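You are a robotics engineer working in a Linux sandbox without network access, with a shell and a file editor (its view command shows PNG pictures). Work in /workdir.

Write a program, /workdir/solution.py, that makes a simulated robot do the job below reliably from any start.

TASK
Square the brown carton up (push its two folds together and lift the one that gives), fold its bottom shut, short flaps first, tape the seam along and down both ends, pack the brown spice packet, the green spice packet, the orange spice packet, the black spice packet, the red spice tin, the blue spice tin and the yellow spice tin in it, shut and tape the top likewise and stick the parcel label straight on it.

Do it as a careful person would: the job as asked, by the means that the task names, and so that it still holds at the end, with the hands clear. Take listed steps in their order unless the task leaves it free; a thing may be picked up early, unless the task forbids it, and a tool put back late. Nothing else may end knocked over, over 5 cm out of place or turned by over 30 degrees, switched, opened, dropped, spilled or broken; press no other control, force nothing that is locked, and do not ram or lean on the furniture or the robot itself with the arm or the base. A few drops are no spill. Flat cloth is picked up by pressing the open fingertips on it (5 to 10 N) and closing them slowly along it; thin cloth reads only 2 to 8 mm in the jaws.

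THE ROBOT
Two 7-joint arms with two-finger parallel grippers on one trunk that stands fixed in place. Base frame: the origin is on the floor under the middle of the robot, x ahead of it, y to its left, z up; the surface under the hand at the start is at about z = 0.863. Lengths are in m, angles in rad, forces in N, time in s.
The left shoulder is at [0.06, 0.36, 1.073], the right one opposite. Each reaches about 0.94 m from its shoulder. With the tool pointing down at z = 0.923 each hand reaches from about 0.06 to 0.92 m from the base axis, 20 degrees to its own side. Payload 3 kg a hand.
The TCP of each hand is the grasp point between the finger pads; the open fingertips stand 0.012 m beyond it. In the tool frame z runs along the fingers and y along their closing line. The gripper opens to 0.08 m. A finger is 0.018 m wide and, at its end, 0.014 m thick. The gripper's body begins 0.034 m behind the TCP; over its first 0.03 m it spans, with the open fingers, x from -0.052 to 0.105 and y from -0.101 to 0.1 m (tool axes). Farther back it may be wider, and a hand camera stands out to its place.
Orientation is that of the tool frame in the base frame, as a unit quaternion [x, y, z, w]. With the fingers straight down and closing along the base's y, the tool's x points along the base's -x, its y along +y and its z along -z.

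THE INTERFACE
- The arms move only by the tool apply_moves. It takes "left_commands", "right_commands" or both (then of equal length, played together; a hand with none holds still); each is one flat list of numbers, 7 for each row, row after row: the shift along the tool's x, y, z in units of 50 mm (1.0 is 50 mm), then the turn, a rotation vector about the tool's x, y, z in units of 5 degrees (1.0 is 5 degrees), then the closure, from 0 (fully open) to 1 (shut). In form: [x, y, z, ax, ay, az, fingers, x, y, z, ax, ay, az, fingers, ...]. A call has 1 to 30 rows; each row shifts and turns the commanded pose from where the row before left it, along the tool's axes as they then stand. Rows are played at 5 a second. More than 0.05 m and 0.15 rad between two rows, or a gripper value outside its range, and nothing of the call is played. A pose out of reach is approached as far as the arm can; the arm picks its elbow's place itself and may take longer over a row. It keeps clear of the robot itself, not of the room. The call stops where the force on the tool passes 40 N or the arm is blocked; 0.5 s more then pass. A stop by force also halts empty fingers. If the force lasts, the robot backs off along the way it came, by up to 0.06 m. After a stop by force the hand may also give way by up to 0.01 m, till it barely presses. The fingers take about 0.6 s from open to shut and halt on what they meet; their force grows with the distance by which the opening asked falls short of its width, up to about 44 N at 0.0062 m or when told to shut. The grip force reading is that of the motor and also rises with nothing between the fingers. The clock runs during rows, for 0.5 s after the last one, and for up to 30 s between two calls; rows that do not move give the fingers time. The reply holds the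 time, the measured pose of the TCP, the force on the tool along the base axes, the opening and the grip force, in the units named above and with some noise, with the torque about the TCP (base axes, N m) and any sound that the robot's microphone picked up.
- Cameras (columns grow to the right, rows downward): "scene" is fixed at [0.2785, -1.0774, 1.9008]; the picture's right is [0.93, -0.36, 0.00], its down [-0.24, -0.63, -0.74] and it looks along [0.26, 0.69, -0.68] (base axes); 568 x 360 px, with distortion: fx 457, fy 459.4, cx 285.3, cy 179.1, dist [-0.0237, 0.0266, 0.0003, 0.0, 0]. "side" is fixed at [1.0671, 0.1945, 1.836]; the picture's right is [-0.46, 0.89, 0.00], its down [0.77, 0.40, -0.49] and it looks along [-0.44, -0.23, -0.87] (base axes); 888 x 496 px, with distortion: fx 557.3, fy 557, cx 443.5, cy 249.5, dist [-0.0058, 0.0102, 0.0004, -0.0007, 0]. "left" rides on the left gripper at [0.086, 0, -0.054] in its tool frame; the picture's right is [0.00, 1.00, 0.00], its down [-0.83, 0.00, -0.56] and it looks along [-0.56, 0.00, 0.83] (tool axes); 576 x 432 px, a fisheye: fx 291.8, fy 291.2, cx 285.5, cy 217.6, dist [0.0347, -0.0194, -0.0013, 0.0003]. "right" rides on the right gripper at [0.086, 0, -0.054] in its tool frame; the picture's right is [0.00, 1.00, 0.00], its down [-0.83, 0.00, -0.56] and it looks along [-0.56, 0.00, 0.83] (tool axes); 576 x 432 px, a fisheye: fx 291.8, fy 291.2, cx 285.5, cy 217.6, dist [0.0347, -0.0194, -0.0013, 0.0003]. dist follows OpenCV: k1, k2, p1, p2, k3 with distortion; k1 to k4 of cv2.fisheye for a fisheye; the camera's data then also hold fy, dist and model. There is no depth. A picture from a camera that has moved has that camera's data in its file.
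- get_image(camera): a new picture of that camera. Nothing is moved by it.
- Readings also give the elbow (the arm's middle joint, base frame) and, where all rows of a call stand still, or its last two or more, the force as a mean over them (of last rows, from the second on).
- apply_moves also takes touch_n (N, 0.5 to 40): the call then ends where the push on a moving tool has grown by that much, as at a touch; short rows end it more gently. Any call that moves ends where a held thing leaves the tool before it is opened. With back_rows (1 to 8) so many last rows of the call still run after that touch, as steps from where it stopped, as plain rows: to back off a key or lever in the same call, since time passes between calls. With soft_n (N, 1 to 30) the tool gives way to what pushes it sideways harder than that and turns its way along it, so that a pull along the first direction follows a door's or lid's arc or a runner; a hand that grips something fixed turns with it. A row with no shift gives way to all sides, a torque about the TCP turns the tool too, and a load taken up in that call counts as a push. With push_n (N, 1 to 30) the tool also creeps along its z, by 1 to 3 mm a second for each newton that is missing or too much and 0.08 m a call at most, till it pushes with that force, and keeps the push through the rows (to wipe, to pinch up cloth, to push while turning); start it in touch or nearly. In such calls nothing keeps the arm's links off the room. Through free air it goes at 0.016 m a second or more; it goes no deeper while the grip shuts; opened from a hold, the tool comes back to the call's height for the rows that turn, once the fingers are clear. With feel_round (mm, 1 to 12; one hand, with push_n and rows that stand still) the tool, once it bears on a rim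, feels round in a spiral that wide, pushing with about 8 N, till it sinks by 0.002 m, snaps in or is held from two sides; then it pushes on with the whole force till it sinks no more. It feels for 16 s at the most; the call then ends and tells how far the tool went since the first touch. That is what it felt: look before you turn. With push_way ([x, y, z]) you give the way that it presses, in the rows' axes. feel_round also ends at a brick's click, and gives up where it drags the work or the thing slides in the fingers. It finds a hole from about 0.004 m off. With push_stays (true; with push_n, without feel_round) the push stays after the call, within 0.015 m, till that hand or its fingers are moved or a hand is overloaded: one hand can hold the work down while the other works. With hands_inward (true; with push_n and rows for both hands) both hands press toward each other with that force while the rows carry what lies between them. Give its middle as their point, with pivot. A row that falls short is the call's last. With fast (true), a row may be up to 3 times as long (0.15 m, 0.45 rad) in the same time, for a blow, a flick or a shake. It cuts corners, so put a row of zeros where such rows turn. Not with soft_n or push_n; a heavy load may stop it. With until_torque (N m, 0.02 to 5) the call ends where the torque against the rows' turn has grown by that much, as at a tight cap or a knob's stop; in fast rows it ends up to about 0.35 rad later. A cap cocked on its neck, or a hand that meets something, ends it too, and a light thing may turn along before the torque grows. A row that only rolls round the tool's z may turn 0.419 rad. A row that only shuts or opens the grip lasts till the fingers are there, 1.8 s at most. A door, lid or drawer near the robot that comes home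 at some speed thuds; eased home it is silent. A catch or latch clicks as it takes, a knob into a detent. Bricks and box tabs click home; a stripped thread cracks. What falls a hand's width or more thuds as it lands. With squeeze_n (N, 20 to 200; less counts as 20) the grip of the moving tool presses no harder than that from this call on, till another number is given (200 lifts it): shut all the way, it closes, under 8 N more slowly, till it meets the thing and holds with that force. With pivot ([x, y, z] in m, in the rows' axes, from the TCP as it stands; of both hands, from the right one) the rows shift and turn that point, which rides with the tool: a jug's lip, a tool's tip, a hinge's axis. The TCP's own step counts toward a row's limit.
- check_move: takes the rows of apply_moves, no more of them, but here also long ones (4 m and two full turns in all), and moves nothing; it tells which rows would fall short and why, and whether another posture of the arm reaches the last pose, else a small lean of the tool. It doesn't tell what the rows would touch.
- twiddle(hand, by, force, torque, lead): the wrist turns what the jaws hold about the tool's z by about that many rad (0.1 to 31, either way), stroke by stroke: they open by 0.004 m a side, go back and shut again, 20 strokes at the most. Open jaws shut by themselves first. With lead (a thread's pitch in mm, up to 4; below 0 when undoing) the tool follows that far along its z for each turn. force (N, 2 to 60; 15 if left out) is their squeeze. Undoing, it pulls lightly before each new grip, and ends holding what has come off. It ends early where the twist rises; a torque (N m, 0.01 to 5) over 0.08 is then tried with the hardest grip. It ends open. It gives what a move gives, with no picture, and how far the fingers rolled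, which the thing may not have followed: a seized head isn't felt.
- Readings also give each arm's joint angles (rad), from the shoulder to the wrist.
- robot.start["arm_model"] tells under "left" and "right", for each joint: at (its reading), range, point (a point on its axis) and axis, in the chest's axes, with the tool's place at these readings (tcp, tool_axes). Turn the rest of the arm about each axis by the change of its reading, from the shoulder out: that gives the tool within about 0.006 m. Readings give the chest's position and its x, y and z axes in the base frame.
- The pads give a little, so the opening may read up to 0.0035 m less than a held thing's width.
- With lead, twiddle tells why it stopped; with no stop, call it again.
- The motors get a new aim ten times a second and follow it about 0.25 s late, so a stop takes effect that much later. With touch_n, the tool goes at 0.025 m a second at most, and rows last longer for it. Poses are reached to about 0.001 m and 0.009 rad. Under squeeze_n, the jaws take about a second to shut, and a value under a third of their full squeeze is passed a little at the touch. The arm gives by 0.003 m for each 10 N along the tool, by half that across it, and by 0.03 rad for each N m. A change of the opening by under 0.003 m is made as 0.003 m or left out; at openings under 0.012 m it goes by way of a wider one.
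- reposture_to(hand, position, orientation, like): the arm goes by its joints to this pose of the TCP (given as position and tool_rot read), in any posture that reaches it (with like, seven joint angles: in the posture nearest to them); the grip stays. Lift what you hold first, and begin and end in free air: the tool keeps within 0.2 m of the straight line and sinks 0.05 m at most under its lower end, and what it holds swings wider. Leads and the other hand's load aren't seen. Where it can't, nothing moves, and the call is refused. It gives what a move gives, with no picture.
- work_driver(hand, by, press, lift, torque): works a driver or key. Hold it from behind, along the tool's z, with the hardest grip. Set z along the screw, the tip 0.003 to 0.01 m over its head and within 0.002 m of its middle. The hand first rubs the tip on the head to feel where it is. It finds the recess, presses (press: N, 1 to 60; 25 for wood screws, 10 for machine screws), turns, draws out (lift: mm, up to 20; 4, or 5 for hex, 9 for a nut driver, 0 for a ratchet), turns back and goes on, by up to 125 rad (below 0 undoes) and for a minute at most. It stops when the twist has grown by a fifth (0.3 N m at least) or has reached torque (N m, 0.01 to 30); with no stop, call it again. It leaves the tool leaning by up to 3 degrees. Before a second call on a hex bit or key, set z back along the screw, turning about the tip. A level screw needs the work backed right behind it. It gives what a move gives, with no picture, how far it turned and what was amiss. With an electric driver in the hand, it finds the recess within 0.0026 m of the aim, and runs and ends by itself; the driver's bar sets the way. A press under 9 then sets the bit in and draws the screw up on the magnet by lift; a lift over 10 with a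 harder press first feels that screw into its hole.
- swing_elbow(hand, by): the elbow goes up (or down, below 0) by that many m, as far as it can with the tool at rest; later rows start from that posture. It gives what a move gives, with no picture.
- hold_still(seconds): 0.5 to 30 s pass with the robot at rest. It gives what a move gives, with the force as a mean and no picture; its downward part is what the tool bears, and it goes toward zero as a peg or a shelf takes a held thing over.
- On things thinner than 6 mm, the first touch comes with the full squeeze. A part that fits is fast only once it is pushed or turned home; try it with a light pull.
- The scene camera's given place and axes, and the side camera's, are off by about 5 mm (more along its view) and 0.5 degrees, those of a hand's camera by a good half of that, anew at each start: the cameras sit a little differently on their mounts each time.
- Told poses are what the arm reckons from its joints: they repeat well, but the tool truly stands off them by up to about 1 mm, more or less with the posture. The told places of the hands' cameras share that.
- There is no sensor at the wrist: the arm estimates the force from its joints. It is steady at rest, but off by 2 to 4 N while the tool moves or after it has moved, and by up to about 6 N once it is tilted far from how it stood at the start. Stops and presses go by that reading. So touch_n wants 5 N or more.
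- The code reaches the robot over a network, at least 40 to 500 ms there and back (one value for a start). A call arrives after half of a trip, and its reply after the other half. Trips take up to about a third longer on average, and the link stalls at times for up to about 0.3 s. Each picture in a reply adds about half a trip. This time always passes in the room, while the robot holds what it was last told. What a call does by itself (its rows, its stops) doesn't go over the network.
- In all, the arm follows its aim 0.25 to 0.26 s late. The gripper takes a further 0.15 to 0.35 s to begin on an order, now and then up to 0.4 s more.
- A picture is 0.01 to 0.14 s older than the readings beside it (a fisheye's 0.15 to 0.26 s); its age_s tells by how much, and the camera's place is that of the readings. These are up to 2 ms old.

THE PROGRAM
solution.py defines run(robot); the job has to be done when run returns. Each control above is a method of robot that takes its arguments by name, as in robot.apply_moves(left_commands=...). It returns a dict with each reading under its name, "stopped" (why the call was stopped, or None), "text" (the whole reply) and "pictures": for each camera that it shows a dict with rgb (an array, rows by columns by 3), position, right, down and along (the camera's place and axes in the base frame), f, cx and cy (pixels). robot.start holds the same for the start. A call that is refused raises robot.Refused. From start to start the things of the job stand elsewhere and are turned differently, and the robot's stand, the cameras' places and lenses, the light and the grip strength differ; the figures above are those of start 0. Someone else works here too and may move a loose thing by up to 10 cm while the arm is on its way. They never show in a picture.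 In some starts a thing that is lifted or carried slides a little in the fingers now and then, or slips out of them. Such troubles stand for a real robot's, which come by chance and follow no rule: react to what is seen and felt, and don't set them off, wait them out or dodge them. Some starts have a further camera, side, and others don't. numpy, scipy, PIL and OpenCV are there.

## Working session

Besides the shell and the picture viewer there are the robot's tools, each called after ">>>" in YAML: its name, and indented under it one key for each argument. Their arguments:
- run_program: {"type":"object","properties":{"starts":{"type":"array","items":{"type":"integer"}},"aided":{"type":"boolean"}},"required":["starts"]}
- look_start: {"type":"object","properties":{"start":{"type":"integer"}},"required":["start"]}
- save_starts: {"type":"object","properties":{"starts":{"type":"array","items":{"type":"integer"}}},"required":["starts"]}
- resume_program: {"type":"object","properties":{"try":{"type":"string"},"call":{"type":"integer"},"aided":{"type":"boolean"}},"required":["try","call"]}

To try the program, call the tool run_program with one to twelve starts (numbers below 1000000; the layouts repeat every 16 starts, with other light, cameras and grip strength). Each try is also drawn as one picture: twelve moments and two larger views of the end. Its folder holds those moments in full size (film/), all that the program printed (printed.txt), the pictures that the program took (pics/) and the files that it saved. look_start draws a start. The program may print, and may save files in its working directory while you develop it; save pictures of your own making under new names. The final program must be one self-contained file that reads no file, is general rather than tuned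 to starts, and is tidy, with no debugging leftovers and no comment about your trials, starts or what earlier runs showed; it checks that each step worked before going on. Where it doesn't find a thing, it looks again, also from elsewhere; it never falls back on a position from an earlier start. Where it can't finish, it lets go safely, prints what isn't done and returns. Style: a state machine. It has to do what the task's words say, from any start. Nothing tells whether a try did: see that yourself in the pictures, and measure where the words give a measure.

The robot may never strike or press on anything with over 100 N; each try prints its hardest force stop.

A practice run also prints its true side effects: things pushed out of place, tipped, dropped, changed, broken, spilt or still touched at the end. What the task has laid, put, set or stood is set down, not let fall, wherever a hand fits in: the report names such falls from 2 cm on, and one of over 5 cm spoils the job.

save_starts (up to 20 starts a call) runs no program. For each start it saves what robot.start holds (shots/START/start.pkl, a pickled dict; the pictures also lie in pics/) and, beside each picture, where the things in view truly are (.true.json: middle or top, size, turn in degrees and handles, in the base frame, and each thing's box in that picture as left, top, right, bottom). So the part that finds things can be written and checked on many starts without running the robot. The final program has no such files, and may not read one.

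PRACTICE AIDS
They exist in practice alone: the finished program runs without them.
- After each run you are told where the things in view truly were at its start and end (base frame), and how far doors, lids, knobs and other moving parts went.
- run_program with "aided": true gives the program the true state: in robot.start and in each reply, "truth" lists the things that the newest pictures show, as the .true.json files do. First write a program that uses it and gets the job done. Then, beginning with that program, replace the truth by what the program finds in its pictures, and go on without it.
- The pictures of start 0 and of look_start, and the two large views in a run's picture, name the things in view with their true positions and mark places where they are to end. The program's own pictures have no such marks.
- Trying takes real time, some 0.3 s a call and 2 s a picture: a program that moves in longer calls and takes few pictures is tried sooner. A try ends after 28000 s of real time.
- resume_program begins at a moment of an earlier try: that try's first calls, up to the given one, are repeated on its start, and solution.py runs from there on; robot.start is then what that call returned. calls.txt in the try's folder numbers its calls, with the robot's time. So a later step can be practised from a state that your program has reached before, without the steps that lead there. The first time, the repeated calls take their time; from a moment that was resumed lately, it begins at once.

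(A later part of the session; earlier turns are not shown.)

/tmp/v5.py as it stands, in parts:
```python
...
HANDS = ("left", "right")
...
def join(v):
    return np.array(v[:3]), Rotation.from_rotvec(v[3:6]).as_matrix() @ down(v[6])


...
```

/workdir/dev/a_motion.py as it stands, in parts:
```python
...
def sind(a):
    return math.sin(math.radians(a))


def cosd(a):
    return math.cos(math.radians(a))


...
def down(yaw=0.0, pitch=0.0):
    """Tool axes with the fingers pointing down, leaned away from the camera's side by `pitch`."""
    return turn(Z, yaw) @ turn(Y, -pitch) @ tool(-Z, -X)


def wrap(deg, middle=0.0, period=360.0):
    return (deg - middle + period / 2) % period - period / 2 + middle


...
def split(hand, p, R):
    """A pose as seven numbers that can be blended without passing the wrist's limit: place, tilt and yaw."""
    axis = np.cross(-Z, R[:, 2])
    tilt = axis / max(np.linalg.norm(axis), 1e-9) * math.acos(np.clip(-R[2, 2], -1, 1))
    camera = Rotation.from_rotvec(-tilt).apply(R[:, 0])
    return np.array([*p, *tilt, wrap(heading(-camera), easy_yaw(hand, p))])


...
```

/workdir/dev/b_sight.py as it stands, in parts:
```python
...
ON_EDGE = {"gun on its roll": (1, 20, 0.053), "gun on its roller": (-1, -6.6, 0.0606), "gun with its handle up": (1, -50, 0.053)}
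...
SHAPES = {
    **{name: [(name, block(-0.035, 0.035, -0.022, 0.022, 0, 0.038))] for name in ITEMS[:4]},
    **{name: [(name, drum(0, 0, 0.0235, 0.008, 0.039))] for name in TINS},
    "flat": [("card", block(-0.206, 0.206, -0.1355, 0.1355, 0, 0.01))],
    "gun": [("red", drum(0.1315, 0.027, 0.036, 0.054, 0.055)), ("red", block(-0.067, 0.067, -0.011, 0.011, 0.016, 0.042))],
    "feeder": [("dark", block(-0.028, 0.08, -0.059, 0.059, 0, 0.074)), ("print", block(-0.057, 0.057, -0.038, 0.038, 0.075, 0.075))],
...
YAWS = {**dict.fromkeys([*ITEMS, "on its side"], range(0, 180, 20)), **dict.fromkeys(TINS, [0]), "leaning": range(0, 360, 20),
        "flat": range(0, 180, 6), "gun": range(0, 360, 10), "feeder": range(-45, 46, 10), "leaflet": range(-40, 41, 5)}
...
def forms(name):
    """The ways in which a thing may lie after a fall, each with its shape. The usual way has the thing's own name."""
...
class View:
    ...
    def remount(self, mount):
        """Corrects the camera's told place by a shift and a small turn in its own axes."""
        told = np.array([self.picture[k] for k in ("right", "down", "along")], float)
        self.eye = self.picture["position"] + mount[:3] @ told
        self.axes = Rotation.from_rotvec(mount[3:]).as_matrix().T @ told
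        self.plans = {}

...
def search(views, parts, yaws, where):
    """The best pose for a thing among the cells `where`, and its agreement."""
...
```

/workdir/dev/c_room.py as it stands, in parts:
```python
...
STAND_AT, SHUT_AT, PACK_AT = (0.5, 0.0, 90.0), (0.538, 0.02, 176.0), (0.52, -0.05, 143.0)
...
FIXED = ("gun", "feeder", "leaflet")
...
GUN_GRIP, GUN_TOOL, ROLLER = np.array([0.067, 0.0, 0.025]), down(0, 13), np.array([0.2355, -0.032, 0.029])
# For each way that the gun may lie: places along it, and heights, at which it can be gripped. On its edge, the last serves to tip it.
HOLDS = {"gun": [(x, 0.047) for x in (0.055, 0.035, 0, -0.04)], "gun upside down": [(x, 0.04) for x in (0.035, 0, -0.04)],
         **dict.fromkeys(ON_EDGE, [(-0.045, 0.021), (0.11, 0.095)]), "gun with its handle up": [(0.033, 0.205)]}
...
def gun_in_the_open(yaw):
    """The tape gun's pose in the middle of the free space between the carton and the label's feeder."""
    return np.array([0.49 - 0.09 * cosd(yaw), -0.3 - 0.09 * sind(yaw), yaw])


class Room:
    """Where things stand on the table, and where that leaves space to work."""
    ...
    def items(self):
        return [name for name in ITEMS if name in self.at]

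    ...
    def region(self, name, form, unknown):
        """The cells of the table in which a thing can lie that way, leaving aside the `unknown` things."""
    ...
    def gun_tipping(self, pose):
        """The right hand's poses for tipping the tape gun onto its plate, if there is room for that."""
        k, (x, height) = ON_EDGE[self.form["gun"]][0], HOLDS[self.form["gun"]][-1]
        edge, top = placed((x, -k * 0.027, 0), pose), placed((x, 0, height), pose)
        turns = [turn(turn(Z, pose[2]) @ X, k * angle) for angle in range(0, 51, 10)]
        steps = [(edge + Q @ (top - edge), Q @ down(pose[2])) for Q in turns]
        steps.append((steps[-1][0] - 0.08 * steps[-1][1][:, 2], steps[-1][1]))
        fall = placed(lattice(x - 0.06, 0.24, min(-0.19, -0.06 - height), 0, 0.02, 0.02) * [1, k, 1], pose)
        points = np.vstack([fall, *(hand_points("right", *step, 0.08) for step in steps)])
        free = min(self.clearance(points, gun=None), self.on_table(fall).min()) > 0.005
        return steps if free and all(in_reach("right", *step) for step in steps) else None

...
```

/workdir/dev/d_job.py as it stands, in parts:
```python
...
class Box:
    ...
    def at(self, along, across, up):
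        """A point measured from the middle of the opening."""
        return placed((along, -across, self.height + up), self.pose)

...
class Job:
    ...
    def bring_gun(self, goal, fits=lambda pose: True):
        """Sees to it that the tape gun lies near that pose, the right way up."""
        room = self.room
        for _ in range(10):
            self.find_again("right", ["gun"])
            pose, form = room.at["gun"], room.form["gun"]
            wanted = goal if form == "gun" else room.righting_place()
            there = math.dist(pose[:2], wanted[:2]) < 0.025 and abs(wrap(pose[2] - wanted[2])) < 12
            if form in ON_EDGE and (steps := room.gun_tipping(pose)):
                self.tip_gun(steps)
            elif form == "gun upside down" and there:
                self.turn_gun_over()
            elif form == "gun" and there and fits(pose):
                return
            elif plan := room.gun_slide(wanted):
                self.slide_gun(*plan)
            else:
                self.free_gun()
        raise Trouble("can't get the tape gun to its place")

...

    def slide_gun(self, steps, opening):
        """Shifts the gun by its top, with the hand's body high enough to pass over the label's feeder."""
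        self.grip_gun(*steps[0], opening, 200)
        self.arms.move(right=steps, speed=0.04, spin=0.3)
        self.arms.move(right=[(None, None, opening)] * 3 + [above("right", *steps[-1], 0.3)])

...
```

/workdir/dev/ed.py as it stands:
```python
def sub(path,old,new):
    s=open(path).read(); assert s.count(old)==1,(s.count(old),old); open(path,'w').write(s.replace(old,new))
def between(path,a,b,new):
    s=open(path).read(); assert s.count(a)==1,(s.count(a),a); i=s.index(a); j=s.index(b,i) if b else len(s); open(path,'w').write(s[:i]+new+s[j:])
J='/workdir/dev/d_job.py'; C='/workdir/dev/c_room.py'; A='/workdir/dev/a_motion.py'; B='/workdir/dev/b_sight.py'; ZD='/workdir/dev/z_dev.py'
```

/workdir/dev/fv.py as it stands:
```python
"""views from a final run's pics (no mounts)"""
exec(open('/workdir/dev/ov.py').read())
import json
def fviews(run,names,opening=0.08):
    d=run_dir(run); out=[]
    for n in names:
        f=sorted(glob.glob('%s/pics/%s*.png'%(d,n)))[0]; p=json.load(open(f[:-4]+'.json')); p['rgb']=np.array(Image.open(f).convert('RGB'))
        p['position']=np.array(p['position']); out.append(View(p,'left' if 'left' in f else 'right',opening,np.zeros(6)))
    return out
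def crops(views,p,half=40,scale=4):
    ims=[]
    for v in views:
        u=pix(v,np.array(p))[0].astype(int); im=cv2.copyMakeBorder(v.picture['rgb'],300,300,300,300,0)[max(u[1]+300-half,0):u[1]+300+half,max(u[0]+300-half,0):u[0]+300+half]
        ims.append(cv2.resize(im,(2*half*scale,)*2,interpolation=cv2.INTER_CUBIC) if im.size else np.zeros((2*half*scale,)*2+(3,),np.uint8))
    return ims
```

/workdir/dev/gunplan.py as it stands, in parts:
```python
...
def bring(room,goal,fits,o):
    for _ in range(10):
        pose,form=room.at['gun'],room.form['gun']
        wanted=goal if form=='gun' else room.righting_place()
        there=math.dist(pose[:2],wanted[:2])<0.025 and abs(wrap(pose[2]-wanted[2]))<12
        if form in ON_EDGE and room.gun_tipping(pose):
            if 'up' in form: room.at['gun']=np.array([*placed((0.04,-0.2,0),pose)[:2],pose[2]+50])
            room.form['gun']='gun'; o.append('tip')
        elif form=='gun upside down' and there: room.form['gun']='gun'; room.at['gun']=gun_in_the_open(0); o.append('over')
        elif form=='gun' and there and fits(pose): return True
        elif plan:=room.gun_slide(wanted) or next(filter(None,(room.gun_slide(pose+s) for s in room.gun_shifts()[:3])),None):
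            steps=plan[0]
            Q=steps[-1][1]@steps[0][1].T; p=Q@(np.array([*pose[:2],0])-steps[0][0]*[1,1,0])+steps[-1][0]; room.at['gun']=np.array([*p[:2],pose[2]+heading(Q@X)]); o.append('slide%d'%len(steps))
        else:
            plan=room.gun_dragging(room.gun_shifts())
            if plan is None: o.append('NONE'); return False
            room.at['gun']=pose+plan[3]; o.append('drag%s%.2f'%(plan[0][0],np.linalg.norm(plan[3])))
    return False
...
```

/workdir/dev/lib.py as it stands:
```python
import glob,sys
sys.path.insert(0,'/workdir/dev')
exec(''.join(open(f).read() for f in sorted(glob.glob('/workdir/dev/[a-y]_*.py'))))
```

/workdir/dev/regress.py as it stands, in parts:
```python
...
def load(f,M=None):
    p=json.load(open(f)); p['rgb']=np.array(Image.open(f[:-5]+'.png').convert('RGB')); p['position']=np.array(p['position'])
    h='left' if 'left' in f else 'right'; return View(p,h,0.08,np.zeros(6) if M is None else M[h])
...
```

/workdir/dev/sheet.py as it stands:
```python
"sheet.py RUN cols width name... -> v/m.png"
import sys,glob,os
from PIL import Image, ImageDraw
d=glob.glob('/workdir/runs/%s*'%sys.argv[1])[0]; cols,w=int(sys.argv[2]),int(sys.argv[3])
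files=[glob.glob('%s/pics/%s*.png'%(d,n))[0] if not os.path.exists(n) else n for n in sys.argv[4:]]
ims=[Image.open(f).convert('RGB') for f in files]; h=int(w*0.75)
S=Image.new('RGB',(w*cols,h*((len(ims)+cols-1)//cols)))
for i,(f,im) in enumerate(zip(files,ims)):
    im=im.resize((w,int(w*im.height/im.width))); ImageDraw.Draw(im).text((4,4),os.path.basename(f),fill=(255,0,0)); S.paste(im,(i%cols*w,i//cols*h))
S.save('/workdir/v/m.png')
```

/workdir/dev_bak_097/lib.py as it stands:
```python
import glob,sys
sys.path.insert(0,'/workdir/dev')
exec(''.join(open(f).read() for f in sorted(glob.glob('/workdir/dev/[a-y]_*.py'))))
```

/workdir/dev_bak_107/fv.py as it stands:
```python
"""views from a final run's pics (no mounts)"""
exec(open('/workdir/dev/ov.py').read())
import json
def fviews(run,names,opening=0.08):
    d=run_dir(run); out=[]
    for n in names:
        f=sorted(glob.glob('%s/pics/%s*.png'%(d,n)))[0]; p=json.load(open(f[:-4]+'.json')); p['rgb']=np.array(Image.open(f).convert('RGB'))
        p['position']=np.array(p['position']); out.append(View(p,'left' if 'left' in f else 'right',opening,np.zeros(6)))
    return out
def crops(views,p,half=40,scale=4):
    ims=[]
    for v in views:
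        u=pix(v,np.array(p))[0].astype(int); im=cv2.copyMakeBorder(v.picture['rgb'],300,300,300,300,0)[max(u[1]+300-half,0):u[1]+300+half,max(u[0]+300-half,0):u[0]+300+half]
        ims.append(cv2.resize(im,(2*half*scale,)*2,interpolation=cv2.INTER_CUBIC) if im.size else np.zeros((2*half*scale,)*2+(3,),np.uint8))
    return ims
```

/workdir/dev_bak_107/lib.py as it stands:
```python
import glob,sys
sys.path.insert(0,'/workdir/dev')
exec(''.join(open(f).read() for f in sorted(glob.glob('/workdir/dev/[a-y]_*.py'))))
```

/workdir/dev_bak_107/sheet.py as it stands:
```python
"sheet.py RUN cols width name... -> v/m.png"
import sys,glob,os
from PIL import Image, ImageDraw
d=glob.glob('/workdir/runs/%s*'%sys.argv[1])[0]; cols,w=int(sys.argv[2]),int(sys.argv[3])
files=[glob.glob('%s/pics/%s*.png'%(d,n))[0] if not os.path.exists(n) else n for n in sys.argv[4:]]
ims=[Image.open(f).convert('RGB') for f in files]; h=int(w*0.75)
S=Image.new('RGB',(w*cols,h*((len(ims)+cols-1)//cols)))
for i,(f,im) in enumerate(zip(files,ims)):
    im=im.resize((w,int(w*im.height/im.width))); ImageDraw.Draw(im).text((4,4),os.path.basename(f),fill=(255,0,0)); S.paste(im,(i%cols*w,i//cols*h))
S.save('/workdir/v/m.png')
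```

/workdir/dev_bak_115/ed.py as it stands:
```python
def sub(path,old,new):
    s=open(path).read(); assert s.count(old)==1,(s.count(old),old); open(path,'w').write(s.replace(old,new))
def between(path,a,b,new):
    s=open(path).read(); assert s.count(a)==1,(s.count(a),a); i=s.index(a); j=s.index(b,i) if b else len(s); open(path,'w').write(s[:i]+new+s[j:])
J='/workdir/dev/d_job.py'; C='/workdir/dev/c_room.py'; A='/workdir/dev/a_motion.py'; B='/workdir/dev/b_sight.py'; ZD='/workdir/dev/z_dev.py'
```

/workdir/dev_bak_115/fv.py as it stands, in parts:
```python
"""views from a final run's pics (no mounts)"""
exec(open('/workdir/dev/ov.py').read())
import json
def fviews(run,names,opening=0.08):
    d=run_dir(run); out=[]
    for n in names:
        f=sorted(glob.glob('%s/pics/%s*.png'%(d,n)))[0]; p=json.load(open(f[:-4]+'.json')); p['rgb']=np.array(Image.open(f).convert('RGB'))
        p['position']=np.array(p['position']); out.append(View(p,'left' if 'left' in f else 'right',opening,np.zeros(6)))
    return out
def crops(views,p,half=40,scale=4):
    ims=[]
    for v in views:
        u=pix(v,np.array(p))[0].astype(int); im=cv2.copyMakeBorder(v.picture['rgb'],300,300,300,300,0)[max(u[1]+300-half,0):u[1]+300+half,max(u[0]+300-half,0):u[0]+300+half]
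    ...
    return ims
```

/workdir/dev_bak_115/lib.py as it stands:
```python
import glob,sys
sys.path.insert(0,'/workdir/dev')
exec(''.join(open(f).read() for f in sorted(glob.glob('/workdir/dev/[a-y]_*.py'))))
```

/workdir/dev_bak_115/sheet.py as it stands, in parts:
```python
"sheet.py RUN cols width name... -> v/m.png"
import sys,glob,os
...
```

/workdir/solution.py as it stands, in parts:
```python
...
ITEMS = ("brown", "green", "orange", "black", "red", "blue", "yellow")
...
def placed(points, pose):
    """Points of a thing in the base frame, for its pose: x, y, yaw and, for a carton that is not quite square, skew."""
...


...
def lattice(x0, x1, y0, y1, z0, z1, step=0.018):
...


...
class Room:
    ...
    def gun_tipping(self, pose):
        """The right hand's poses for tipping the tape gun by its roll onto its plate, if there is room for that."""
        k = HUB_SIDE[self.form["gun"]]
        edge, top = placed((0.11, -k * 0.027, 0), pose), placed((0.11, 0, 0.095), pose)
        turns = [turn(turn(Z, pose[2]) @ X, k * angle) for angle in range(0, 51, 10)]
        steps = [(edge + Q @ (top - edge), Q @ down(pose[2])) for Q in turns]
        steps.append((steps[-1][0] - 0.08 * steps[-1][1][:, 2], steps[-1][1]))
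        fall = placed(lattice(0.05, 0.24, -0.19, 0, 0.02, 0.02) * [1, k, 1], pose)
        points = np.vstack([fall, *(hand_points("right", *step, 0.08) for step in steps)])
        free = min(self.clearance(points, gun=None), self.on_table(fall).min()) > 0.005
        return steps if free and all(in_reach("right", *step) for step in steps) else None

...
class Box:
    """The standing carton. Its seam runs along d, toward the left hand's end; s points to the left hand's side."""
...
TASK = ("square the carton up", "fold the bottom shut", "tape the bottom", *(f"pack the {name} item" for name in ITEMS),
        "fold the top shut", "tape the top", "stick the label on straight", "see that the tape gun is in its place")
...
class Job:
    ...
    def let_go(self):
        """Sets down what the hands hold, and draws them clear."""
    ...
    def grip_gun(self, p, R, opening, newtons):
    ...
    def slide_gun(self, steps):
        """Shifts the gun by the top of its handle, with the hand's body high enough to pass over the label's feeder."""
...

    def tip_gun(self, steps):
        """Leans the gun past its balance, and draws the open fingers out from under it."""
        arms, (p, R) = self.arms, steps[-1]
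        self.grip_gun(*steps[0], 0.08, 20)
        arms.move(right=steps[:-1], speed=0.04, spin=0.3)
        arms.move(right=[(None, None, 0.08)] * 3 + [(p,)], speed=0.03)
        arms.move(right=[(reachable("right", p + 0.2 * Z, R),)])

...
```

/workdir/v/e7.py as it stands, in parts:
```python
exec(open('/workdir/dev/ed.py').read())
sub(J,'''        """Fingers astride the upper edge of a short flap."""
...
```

View /workdir/v/m.png

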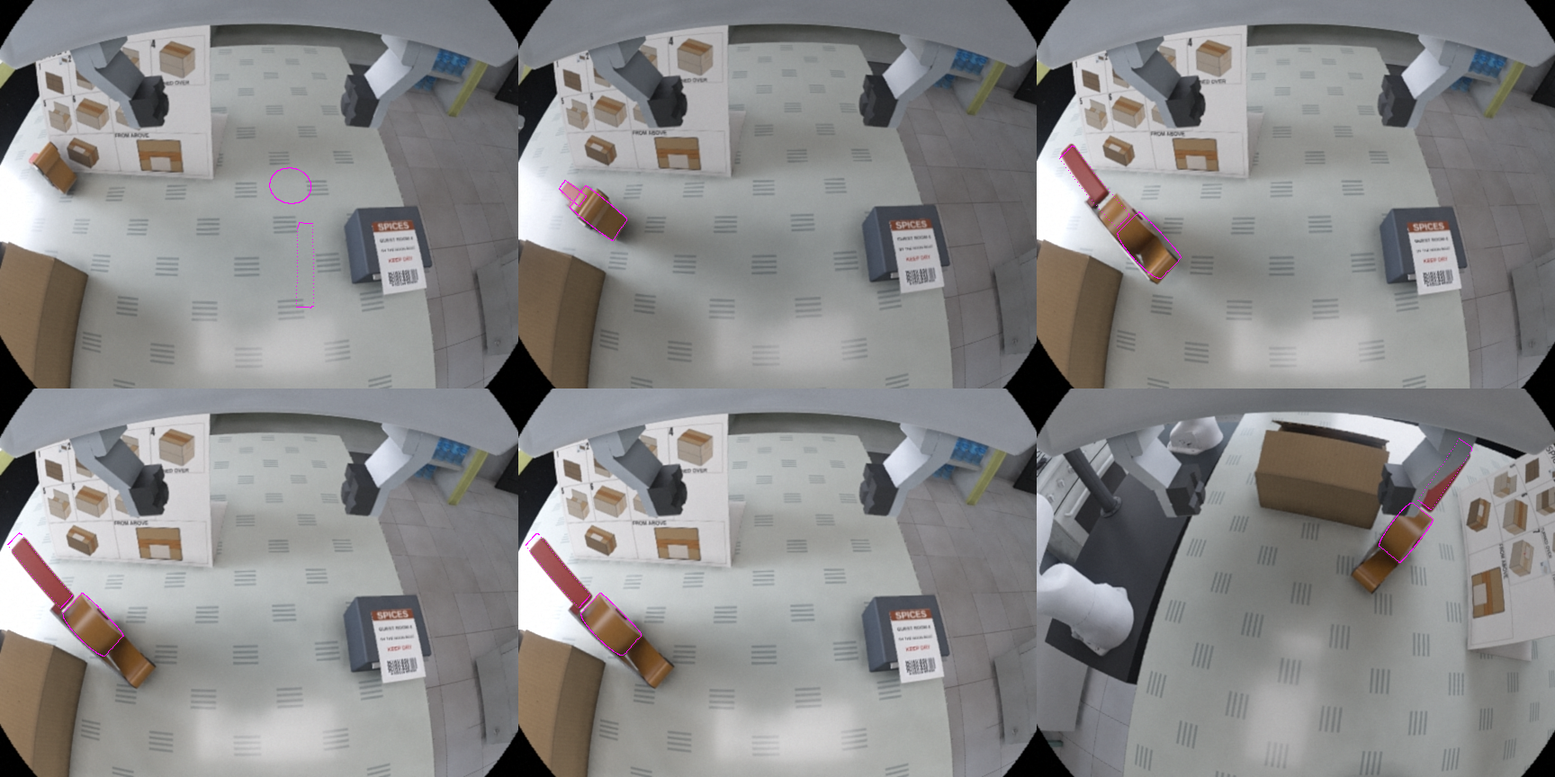

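```bash
cd /workdir && cat > /tmp/t3.py <<'E'
exec(open('/workdir/dev/lib.py').read())
import pickle
L=pickle.load(open('/workdir/v/layouts2.pkl','rb'))
def setup(k):
    room=Room(); at,room.corner=L[k]; room.at={n:np.array(at[n]) for n in FIXED}; room.at['open']=np.array(SHUT_AT); room.form={n:n for n in SHAPES}; return room
for f in ON_EDGE:
  print(f)
  for k in range(16):
    room=setup(k); room.form['gun']=f; room.at['gun']=np.zeros(3)
    print('%2d'%k,''.join('#' if room.gun_tipping(gun_in_the_open(y)) else '.' for y in range(-180,180,10)),room.at['feeder'].round(2))
E
python3 /tmp/t3.py
```

```text
gun on its roll
 0 ..............####.##.########...... [ 0.66 -0.55 11.27]
 1 ..............################...... [ 0.77 -0.65  9.01]
 2 ..............################...... [ 0.75 -0.59  0.23]
 3 ..............####..##.#######...... [ 0.7  -0.51  7.48]
 4 ..............################...... [ 0.68 -0.55 -3.22]
 5 ..............################...... [ 0.69 -0.54 -6.37]
 6 ..............################...... [ 0.7  -0.56  3.61]
 7 ..............################...... [ 0.79 -0.48 -7.61]
 8 ..............################...... [ 0.7  -0.57  3.41]
 9 ..............################...... [ 0.68 -0.55 -4.95]
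10 ..............################...... [ 0.76 -0.55  2.35]
11 ..............####......######...... [  0.68  -0.49 -16.38]
12 ..............###.......######...... [ 0.67 -0.5  -3.26]
13 ..............################...... [ 0.69 -0.55  1.63]
14 ..............################...... [ 0.68 -0.61  0.49]
15 ..............################...... [ 0.72 -0.55  3.04]
gun on its roller
 0 #.......#####...........#........### [ 0.66 -0.55 11.27]
 1 #.......#####...........#.........## [ 0.77 -0.65  9.01]
 2 #.......#####...........#.........## [ 0.75 -0.59  0.23]
 3 #........####...........#.........## [ 0.7  -0.51  7.48]
 4 #.......#####...........#........### [ 0.68 -0.55 -3.22]
 5 #.......#####...........#........### [ 0.69 -0.54 -6.37]
 6 #.......#####...........#........### [ 0.7  -0.56  3.61]
 7 #.......#####...........#.........## [ 0.79 -0.48 -7.61]
 8 #.......#####...........#.........## [ 0.7  -0.57  3.41]
 9 #.......#####...........#........### [ 0.68 -0.55 -4.95]
10 #.......#####...........#........### [ 0.76 -0.55  2.35]
11 #.........###...........#.........## [  0.68  -0.49 -16.38]
12 #.........###...........#........### [ 0.67 -0.5  -3.26]
13 #.......#####...........#.........## [ 0.69 -0.55  1.63]
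14 #.......#####...........#.........## [ 0.68 -0.61  0.49]
15 #.......#####....................... [ 0.72 -0.55  3.04]
gun with its handle up
 0 ...............##................... [ 0.66 -0.55 11.27]
 1 ................########............ [ 0.77 -0.65  9.01]
 2 ................########............ [ 0.75 -0.59  0.23]
 3 ................##.................. [ 0.7  -0.51  7.48]
 4 ...............###.................. [ 0.68 -0.55 -3.22]
 5 ...............###.................. [ 0.69 -0.54 -6.37]
 6 ...............###...##............. [ 0.7  -0.56  3.61]
 7 ................####...#............ [ 0.79 -0.48 -7.61]
 8 ................##...##............. [ 0.7  -0.57  3.41]
 9 ...............###.................. [ 0.68 -0.55 -4.95]
10 ...............#########............ [ 0.76 -0.55  2.35]
11 ................##.................. [  0.68  -0.49 -16.38]
12 ...............##................... [ 0.67 -0.5  -3.26]
13 ................##.................. [ 0.69 -0.55  1.63]
14 ................########............ [ 0.68 -0.61  0.49]
15 ..................#..###............ [ 0.72 -0.55  3.04]
```

```bash
cd /workdir && python3 - <<'E'
exec(open('dev/ed.py').read())
sub(C,'''# For each way that the gun may lie: places along it, and heights, at which it can be gripped. On its edge, the last serves to tip it.
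''','''# For each way that the gun may lie: places along it, and heights, at which it can be gripped and slid.
''')
sub(C,'''        """The right hand's poses for tipping the tape gun onto its plate, if there is room for that."""
        k, (x, height) = ON_EDGE[self.form["gun"]][0], HOLDS[self.form["gun"]][-1]
        edge, top = placed((x, -k * 0.027, 0), pose), placed((x, 0, height), pose)
''','''        """The right hand's poses for tipping the tape gun by its roll onto its plate, if there is room for that."""
        k = ON_EDGE[self.form["gun"]][0]
        edge, top = placed((0.11, -k * 0.027, 0), pose), placed((0.11, 0, 0.095), pose)
''')
sub(C,'lattice(x - 0.06, 0.24, min(-0.19, -0.06 - height), 0, 0.02, 0.02)','lattice(0.05, 0.24, -0.19, 0, 0.02, 0.02)')
sub(J,'''            if form in ON_EDGE and (steps := room.gun_tipping(pose)):
                self.tip_gun(steps)
''','''            if form in ("gun on its roll", "gun on its roller") and (steps := room.gun_tipping(pose)):
                self.tip_gun(steps)
            elif form == "gun with its handle up" and there:
                self.lower_handle()
''')
sub(J,'''    def slide_gun(self, steps, opening):
        """Shifts the gun by its top, with the hand's body high enough to pass over the label's feeder."""
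        self.grip_gun(*steps[0], opening, 200)
''','''    def slide_gun(self, steps, opening, newtons=200):
        """Shifts the gun by its top, with the hand's body high enough to pass over the label's feeder."""
        self.grip_gun(*steps[0], opening, newtons)
''')
sub(J,'''    def tip_gun(self, steps):''','''    def lower_handle(self):
        """Rocks the gun back round its roll, in a grip light enough to let it swivel."""
        pose = self.room.at["gun"]
        arc = [(0.1255 - 0.1785 * cosd(angle), 0, 0.053 + 0.1785 * sind(angle)) for angle in np.linspace(58.7, -7, 9)]
        self.slide_gun([(p, down(wrap(pose[2]))) for p in placed(arc, pose)], 0.08, 20)

    def tip_gun(self, steps):''')
G='/workdir/dev/gunplan.py'
between(G,'        if form in ON_EDGE',"        elif form=='gun upside down'",'''        if 'its roll' in form and room.gun_tipping(pose): room.form['gun']='gun'; o.append('tip')
        elif 'handle up' in form and there: room.form['gun']='gun on its roll'; o.append('lower')
''')
E
sed -n 1,75p dev/a_motion.py | grep -n -A6 "def down\|def wrap\|def split"; (timeout 500 python3 dev/gunplan.py 150 > /tmp/g2.txt; wait); cut -c1-170 /tmp/g2.txt
cat > /tmp/probe2.txt <<'E'
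def run(robot):
    job=restored(robot); arms=job.arms; job.side="top"; job.box=box=Box((0.539,0.02,176),0.103); job.room.at["open"]=box.pose
    job.packed=set(ITEMS); job.done=set(TASK[:11]); job.lifted={"gun"}; job.state="tape"; job.attempt=1
    def log(name):
        f=getattr(job,name)
        def logged(*a):
            print(name,job.room.at["gun"].round(3).tolist(),job.room.form["gun"],len(job.views),job.views[0].hand)
            f(*a); robot.get_image(camera="scene")
        setattr(job,name,logged)
    for n in "drag slide_gun tip_gun lower_handle turn_gun_over take_gun".split(): log(n)
    robot.get_image(camera="scene")
    job.let_go()
    job.run()
E
cat dev/[a-y]_*.py /tmp/st.txt /tmp/probe2.txt > solution.py
```

```text
57:def down(yaw=0.0, pitch=0.0):
58-    """Tool axes with the fingers pointing down, leaned away from the camera's side by `pitch`."""
59-    return turn(Z, yaw) @ turn(Y, -pitch) @ tool(-Z, -X)
60-
61-
62:def wrap(deg, middle=0.0, period=360.0):
63-    return (deg - middle + period / 2) % period - period / 2 + middle
64-
65-
66-def heading(v):
67-    return math.degrees(math.atan2(v[1], v[0]))
68-
--
75:def split(hand, p, R):
13  [ 0.89 -0.55] 50 True slide6 dragr0.04 dragr0.04 dragr0.04 dragr0.04 dragr0.04 dragr0.04 slide6 slide14 [ 0.52 -0.41 12.29] 3s
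bad 0
```

>>> resume_program:
  try: "121_start110"
  call: 549

```text
start 110: the program ran to its end; ended at 3908 s after 596 calls; force stops 1, the hardest at 40 N; side effects: none; picture: runs/123_start110/film.png
truly, at the start (base frame, m): brown carton middle [0.636, -0.056, 0.865], turned -80.0 degrees; spice packet middle [0.773, 0.138, 0.882], turned 167.0 degrees; brown carton inside top [0.593, -0.064, 0.951], turned -80.0 degrees; spice packet middle [0.828, 0.215, 0.882], turned 14.0 degrees; spice packet middle [0.415, 0.107, 0.882], turned 137.0 degrees; spice packet middle [0.704, 0.316, 0.882], turned -113.0 degrees; spice tin middle [0.676, 0.222, 0.882], turned -61.0 degrees; spice tin middle [0.581, 0.179, 0.882], turned -94.0 degrees; spice tin middle [0.561, 0.303, 0.882], turned -105.0 degrees; parcel label middle [0.676, -0.613, 0.938], turned -89.0 degrees; brown carton back wall middle [0.666, -0.223, 0.875], turned to 178.0 degrees (shut 90.0, open 0.0); brown carton back bottom flap middle [0.574, -0.24, 0.875], turned to 0.0 degrees (shut 90.0, open 0.0); brown carton right wall middle [0.672, -0.258, 0.868], turned to 2.0 degrees (shut 90.0, open 0.0); brown carton back top flap middle [0.758, -0.207, 0.875], turned to 0.0 degrees (shut 90.0, open 0.0); brown carton right bottom flap middle [0.584, -0.274, 0.868], turned to -0.0 degrees (shut 90.0, open 0.0); brown carton left wall middle [0.63, -0.022, 0.872], turned to 2.0 degrees (shut 90.0, open 0.0)
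truly, at the end (base frame, m): brown carton middle [0.527, -0.066, 0.915], turned 175.0 degrees; spice tin middle [0.443, -0.004, 0.89], turned -129.0 degrees; spice tin middle [0.535, -0.008, 0.886], turned -142.0 degrees; parcel label middle [0.527, -0.018, 0.968], turned -95.0 degrees; red tape gun middle [0.777, -0.46, 0.892], turned -3.0 degrees; brown carton back top flap middle [0.537, 0.065, 0.966], turned to 90.2 degrees (shut 90.0, open 0.0); label feeder middle [0.702, -0.613, 0.9], turned -89.0 degrees; brown carton right top flap middle [0.455, 0.028, 0.962], turned to 90.0 degrees (shut 90.0, open 0.0); brown carton left top flap middle [0.612, 0.014, 0.962], turned to 90.0 degrees (shut 90.0, open 0.0); brown carton back wall middle [0.54, 0.108, 0.915], turned to 90.4 degrees (shut 90.0, open 0.0); brown carton front top flap middle [0.53, -0.023, 0.966], turned to 90.2 degrees (shut 90.0, open 0.0); brown carton right wall middle [0.412, 0.031, 0.915], turned to 89.6 degrees (shut 90.0, open 0.0)
truly, parts that move: brown carton back wall turns from 90 (shut) to 0 (open) degrees: 178 at the start, 90.4 to 178 on the way, 90.4 at the end; brown carton back bottom flap turns from 90 (shut) to 0 (open) degrees: 0 at the start, 0 to 0 on the way, 0 at the end; brown carton right wall turns from 90 (shut) to 0 (open) degrees: 2 at the start, 2 to 89.6 on the way, 89.6 at the end; brown carton back top flap turns from 90 (shut) to 0 (open) degrees: 0 at the start, 0 to 90.3 on the way, 90.2 at the end; brown carton right bottom flap turns from 90 (shut) to 0 (open) degrees: -0 at the start, -0 to 89.7 on the way, 89.7 at the end; brown carton left wall turns from 90 (shut) to 0 (open) degrees: 2 at the start, 2 to 89.6 on the way, 89.6 at the end; brown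 carton front top flap turns from 90 (shut) to 0 (open) degrees: 52.8 at the start, 52.7 to 90.3 on the way, 90.2 at the end; brown carton right top flap turns from 90 (shut) to 0 (open) degrees: 87.8 at the start, 87.8 to 90 on the way, 90 at the end
drag [0.935, 0.165, 235.479] gun with its handle up 3 right
drag [0.814, 0.145, 245.586] gun on its roll 4 left
drag [0.766, 0.032, 239.353] gun with its handle up 2 right
drag [0.767, 0.036, 239.869] gun with its handle up 2 right
drag [0.767, 0.036, 239.662] gun with its handle up 2 right
drag [0.772, 0.038, 234.892] gun with its handle up 2 right
drag [0.768, 0.041, 240.652] gun with its handle up 2 right
drag [0.842, 0.174, 239.941] gun on its roll 4 left
drag [0.739, -0.041, 63.957] gun with its handle up 2 right
drag [0.863, 0.257, 249.629] gun on its roll 4 left
tape: stopped in row 8 (left hand): the force on the tool passed its limit at 40 N (the readings are from after the stop); the commanded pose is now the measured one
drag [0.87, 0.265, 249.139] gun on its roll 4 left
drag [0.874, 0.256, 248.419] gun on its roll 4 left
drag [0.885, 0.249, 248.693] gun on its roll 4 left
drag [0.894, 0.235, 248.177] gun on its roll 4 left
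drag [0.782, 0.001, 57.053] gun with its handle up 4 right
drag [0.919, 0.25, 243.764] gun on its roll 4 left
drag [0.778, -0.039, 59.172] gun with its handle up 4 right
drag [0.782, -0.019, 61.348] gun with its handle up 4 right
drag [0.825, -0.011, 238.703] gun with its handle up 4 right
drag [0.827, -0.01, 232.004] gun with its handle up 4 right
tape: can't get the tape gun to its place
slide_gun [0.753, -0.088, 228.434] gun with its handle up 4 right
lower_handle [0.411, -0.253, 329.641] gun with its handle up 4 right
slide_gun [0.411, -0.253, 329.641] gun with its handle up 4 right
tip_gun [0.405, -0.25, 329.577] gun on its roll 4 right
slide_gun [0.364, -0.295, 312.906] gun 4 right
take_gun [0.68, -0.435, -3.356] gun 2 left
tape: the held thing has slipped out
drag [0.535, -0.089, 270.841] gun 4 right
slide_gun [0.473, -0.218, 276.883] gun 4 right
slide_gun [0.681, -0.432, -3.428] gun 2 right
```

```bash
cd /workdir; cp final_v4.py solution.py; ls runs/123_start110/pics | grep png | sort -n | sed 's/.png//' | tr '\n' ' ' | cut -c1-2600; python3 dev/sheet.py 123_start110 5 310 $(ls runs/123_start110/pics | grep scene.png | sort -n | sed 's/.png//' | head -25)
```

```text
609_scene 615_left 616_right 618_right 620_right 622_right 631_scene 633_right 636_right 638_right 640_right 643_left 645_left 647_left 649_left 658_scene 660_right 662_right 670_scene 672_right 675_right 682_scene 684_right 686_right 694_scene 696_right 698_right 706_scene 708_right 711_right 719_scene 721_right 723_right 725_right 727_right 730_left 732_left 734_left 736_left 745_scene 747_right 750_right 759_scene 761_right 763_right 765_right 767_right 769_left 771_left 774_left 776_left 786_left 787_right 789_right 792_right 794_right 796_right 798_left 800_left 802_left 804_left 813_scene 815_right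 817_right 819_right 821_right 823_left 825_left 827_left 829_left 837_scene 839_right 841_right 843_right 845_right 847_left 849_left 851_left 853_left 861_scene 863_right 865_right 867_right 869_right 871_left 873_left 875_left 877_left 885_scene 887_right 889_right 891_right 893_right 900_scene 902_right 904_right 906_right 908_right 910_left 912_left 914_left 916_left 924_scene 926_right 928_right 930_right 932_right 941_scene 943_right 946_right 948_right 950_right 958_scene 960_right 962_right 964_right 966_right 974_scene 976_right 978_right 980_right 982_right 990_scene 996_left 997_right 1000_right 1002_right 1004_right 1006_right 1015_scene 1017_right 1019_right 1021_right 1023_right 1031_scene 1032_scene 1034_right 1036_right 1038_right 1040_right 1048_scene 1050_right 1052_right 1054_right 1056_right 1065_scene 1067_right 1069_right 1071_right 1073_right 1075_left 1076_right 1081_right 1084_right 1089_scene 1092_right 1109_right 1116_left 1117_right 1119_right 1121_right 1123_right 1125_right 1133_scene 1135_right 1137_right 1139_right 1141_right 1151_scene 1153_right 1155_right 1157_right 1159_right 1161_left 1162_right 1164_right 1172_right 1179_left 1180_right 1193_left 1194_right 1196_right 1198_right 1205_scene 1207_right 1209_right 
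```

View /workdir/v/m.png

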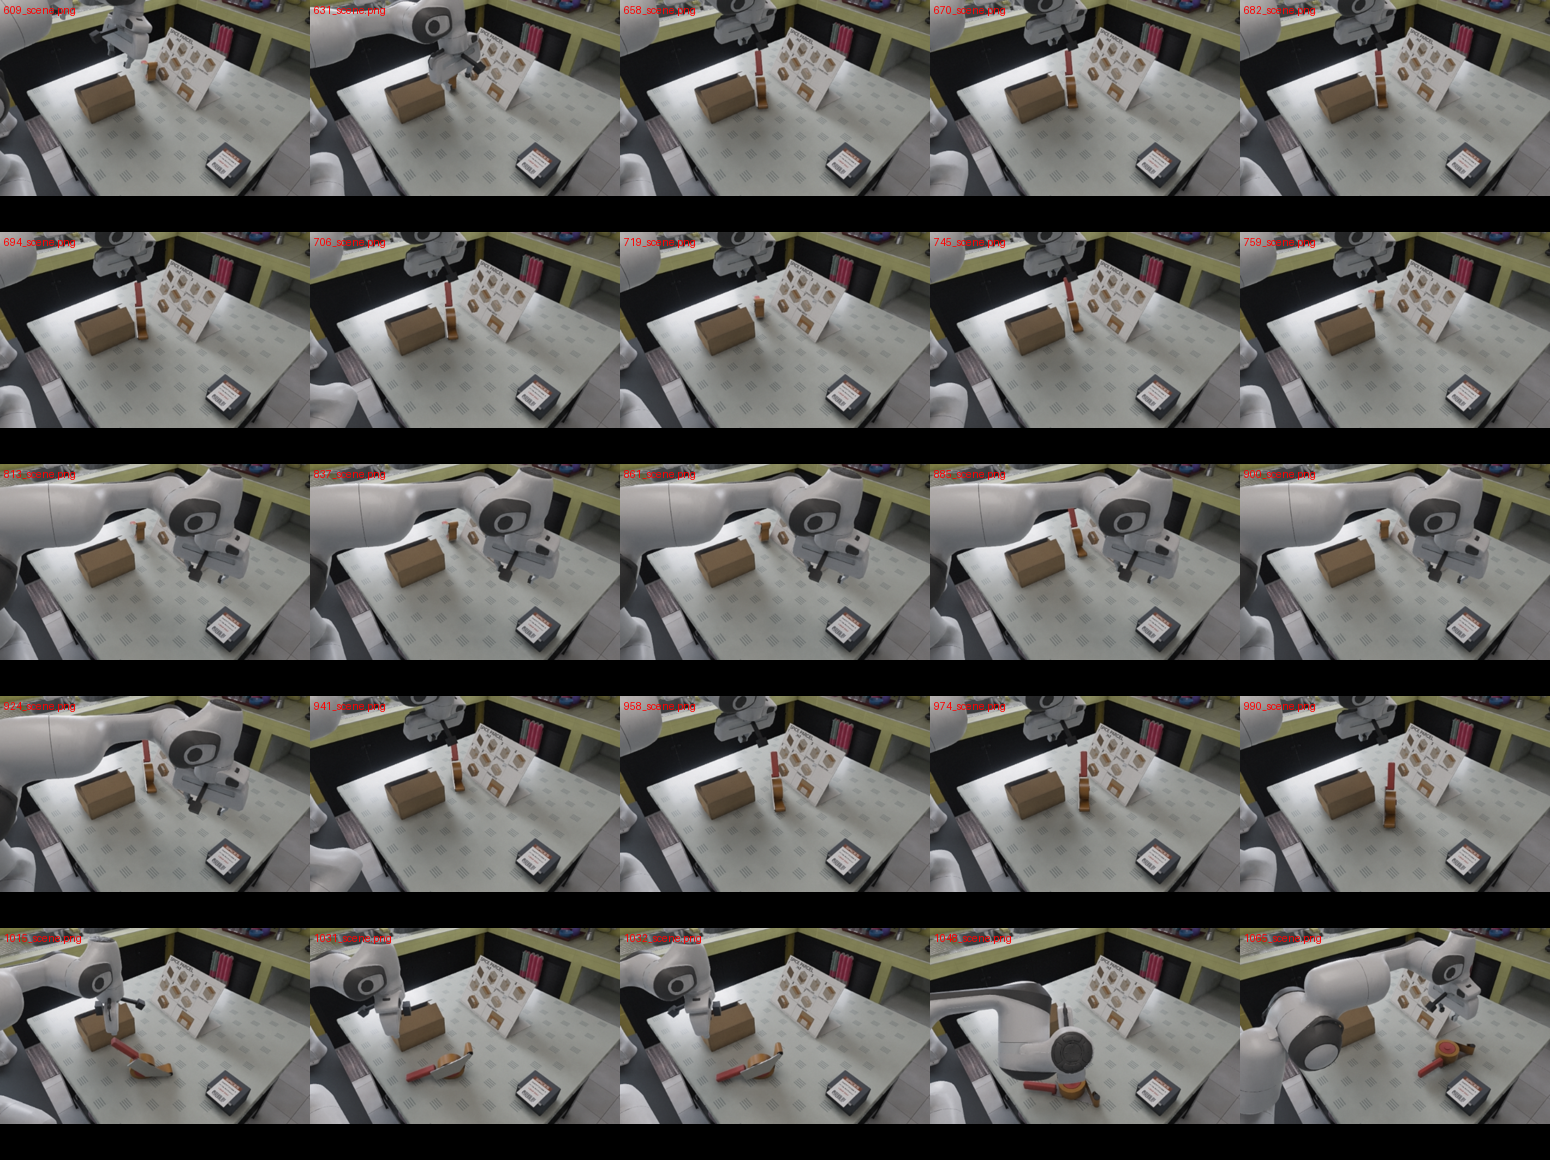

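```bash
cd /workdir && cat > /tmp/t2.py <<'E'
exec(open('/workdir/dev/fv.py').read()); exec(open('/tmp/st.txt').read())
class Rb: start={h+k:v for h in HANDS for k,v in (('_opening',0.08),('_position',[0,0,0]),('_tool_rot',[0,1,0,0]))}
job=restored(Rb); room=job.room; room.at['open']=np.array([0.539,0.02,176.]); job.lifted={'gun'}
S=[[618,620,622],[633,636,638,640],[643,645,647,649],[633,636,638,640,643,645,647,649],[660,662],[747,750],[721,723,725,727],[730,732,734,736],[721,723,725,727,730,732,734,736],[887,889,891,893],[926,928,930,932],[960,962,964,966],[1000,1002,1004,1006],[1017,1019],[1034,1036],[1050,1052],[1067,1069],[1119,1121],[1119,1121,1123,1125]]
for s in S[int(sys.argv[1])::2]:
    vs=fviews('123_start110',['%d_[lr]'%n for n in s])
    for v in vs: v.remount(job.mounts[v.hand]); v.screen=room.at['open']
    fits=[(f[4:] or 'flat',*search(vs,p,YAWS['gun'],room.region('gun',f,['gun']))) for f,p in forms('gun').items()]
    print(s[0],len(s),' | '.join('%s %.2f (%.2f %.2f %.0f)'%(f[-9:],sc,*p) for f,p,sc in sorted(fits,key=lambda f:-f[2])[:3]),flush=True)
E
(python3 /tmp/t2.py 0 > /tmp/o0 & python3 /tmp/t2.py 1 > /tmp/o1; wait); sort -n /tmp/o0 /tmp/o1
```

```text
Still running in the background as job /tmp/bash_jobs.1000/3df54a4a9c26 (pid 23022).
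```

```bash
cat /tmp/bash_jobs.1000/3df54a4a9c26/stdout /tmp/bash_jobs.1000/3df54a4a9c26/stderr; nproc; uptime
```

```text
618 3 handle up 0.21 (0.93 0.17 236) |  its roll 0.20 (0.94 0.16 235) | ts roller 0.19 (0.93 0.16 235)
633 4 ts roller 0.13 (0.58 -0.06 173) | handle up 0.12 (0.58 -0.06 170) | side down 0.06 (0.67 0.11 28)
633 8  its roll 0.26 (0.81 0.15 245) | ts roller 0.16 (0.82 0.14 255) | side down 0.16 (0.82 0.15 80)
643 4  its roll 0.38 (0.81 0.15 246) | side down 0.25 (0.82 0.15 80) | ts roller 0.24 (0.82 0.14 256)
660 2 handle up 0.28 (0.77 0.03 239) |  its roll 0.22 (0.80 0.13 242) | side down 0.18 (0.72 0.22 311)
721 4 ts roller 0.13 (0.58 -0.06 173) |  its roll 0.13 (0.58 -0.05 173) | handle up 0.11 (0.58 -0.06 170)
721 8  its roll 0.25 (0.84 0.17 240) | side down 0.17 (0.85 0.18 76) | ts roller 0.14 (0.85 0.17 250)
730 4  its roll 0.37 (0.84 0.17 240) | side down 0.25 (0.85 0.18 76) | ts roller 0.25 (0.71 -0.04 59)
747 2 handle up 0.25 (0.74 -0.04 64) |  its roll 0.20 (0.85 0.19 245) | ts roller 0.18 (0.87 0.24 245)
887 4 handle up 0.21 (0.78 0.00 57) |  its roll 0.17 (0.92 0.23 243) | side down 0.16 (0.94 0.30 77)
926 4 handle up 0.27 (0.78 -0.04 59) | side down 0.19 (0.93 0.25 73) |  its roll 0.19 (0.91 0.18 239)
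960 4 handle up 0.30 (0.82 -0.01 239) |  its roll 0.23 (0.85 0.01 235) | flat 0.23 (0.88 0.05 56)
1000 4 handle up 0.32 (0.75 -0.09 228) | flat 0.16 (0.78 0.03 229) | side down 0.16 (0.62 0.00 328)
1017 2 handle up 0.36 (0.41 -0.25 329) |  its roll 0.21 (0.46 -0.27 327) | ts roller 0.21 (0.47 -0.28 326)
1034 2  its roll 0.34 (0.41 -0.25 330) | ts roller 0.32 (0.40 -0.25 330) | handle up 0.25 (0.36 -0.25 338)
1050 2 flat 0.66 (0.36 -0.30 313) | side down 0.32 (0.36 -0.29 133) | ts roller 0.26 (0.37 -0.30 132)
1067 2 flat 0.58 (0.68 -0.44 -3) | side down 0.35 (0.69 -0.44 -3) | ts roller 0.30 (0.69 -0.44 -1)
1119 2 flat 0.29 (0.53 -0.09 271) | handle up 0.29 (0.49 -0.15 63) | side down 0.23 (0.44 -0.29 39)
1119 4 flat 0.27 (0.54 -0.09 271) | handle up 0.22 (0.49 -0.15 63) | side down 0.20 (0.44 -0.29 39)
2
 03:11:20 up 1 day,  2:33,  0 users,  load average: 1.07, 1.56, 1.15
```

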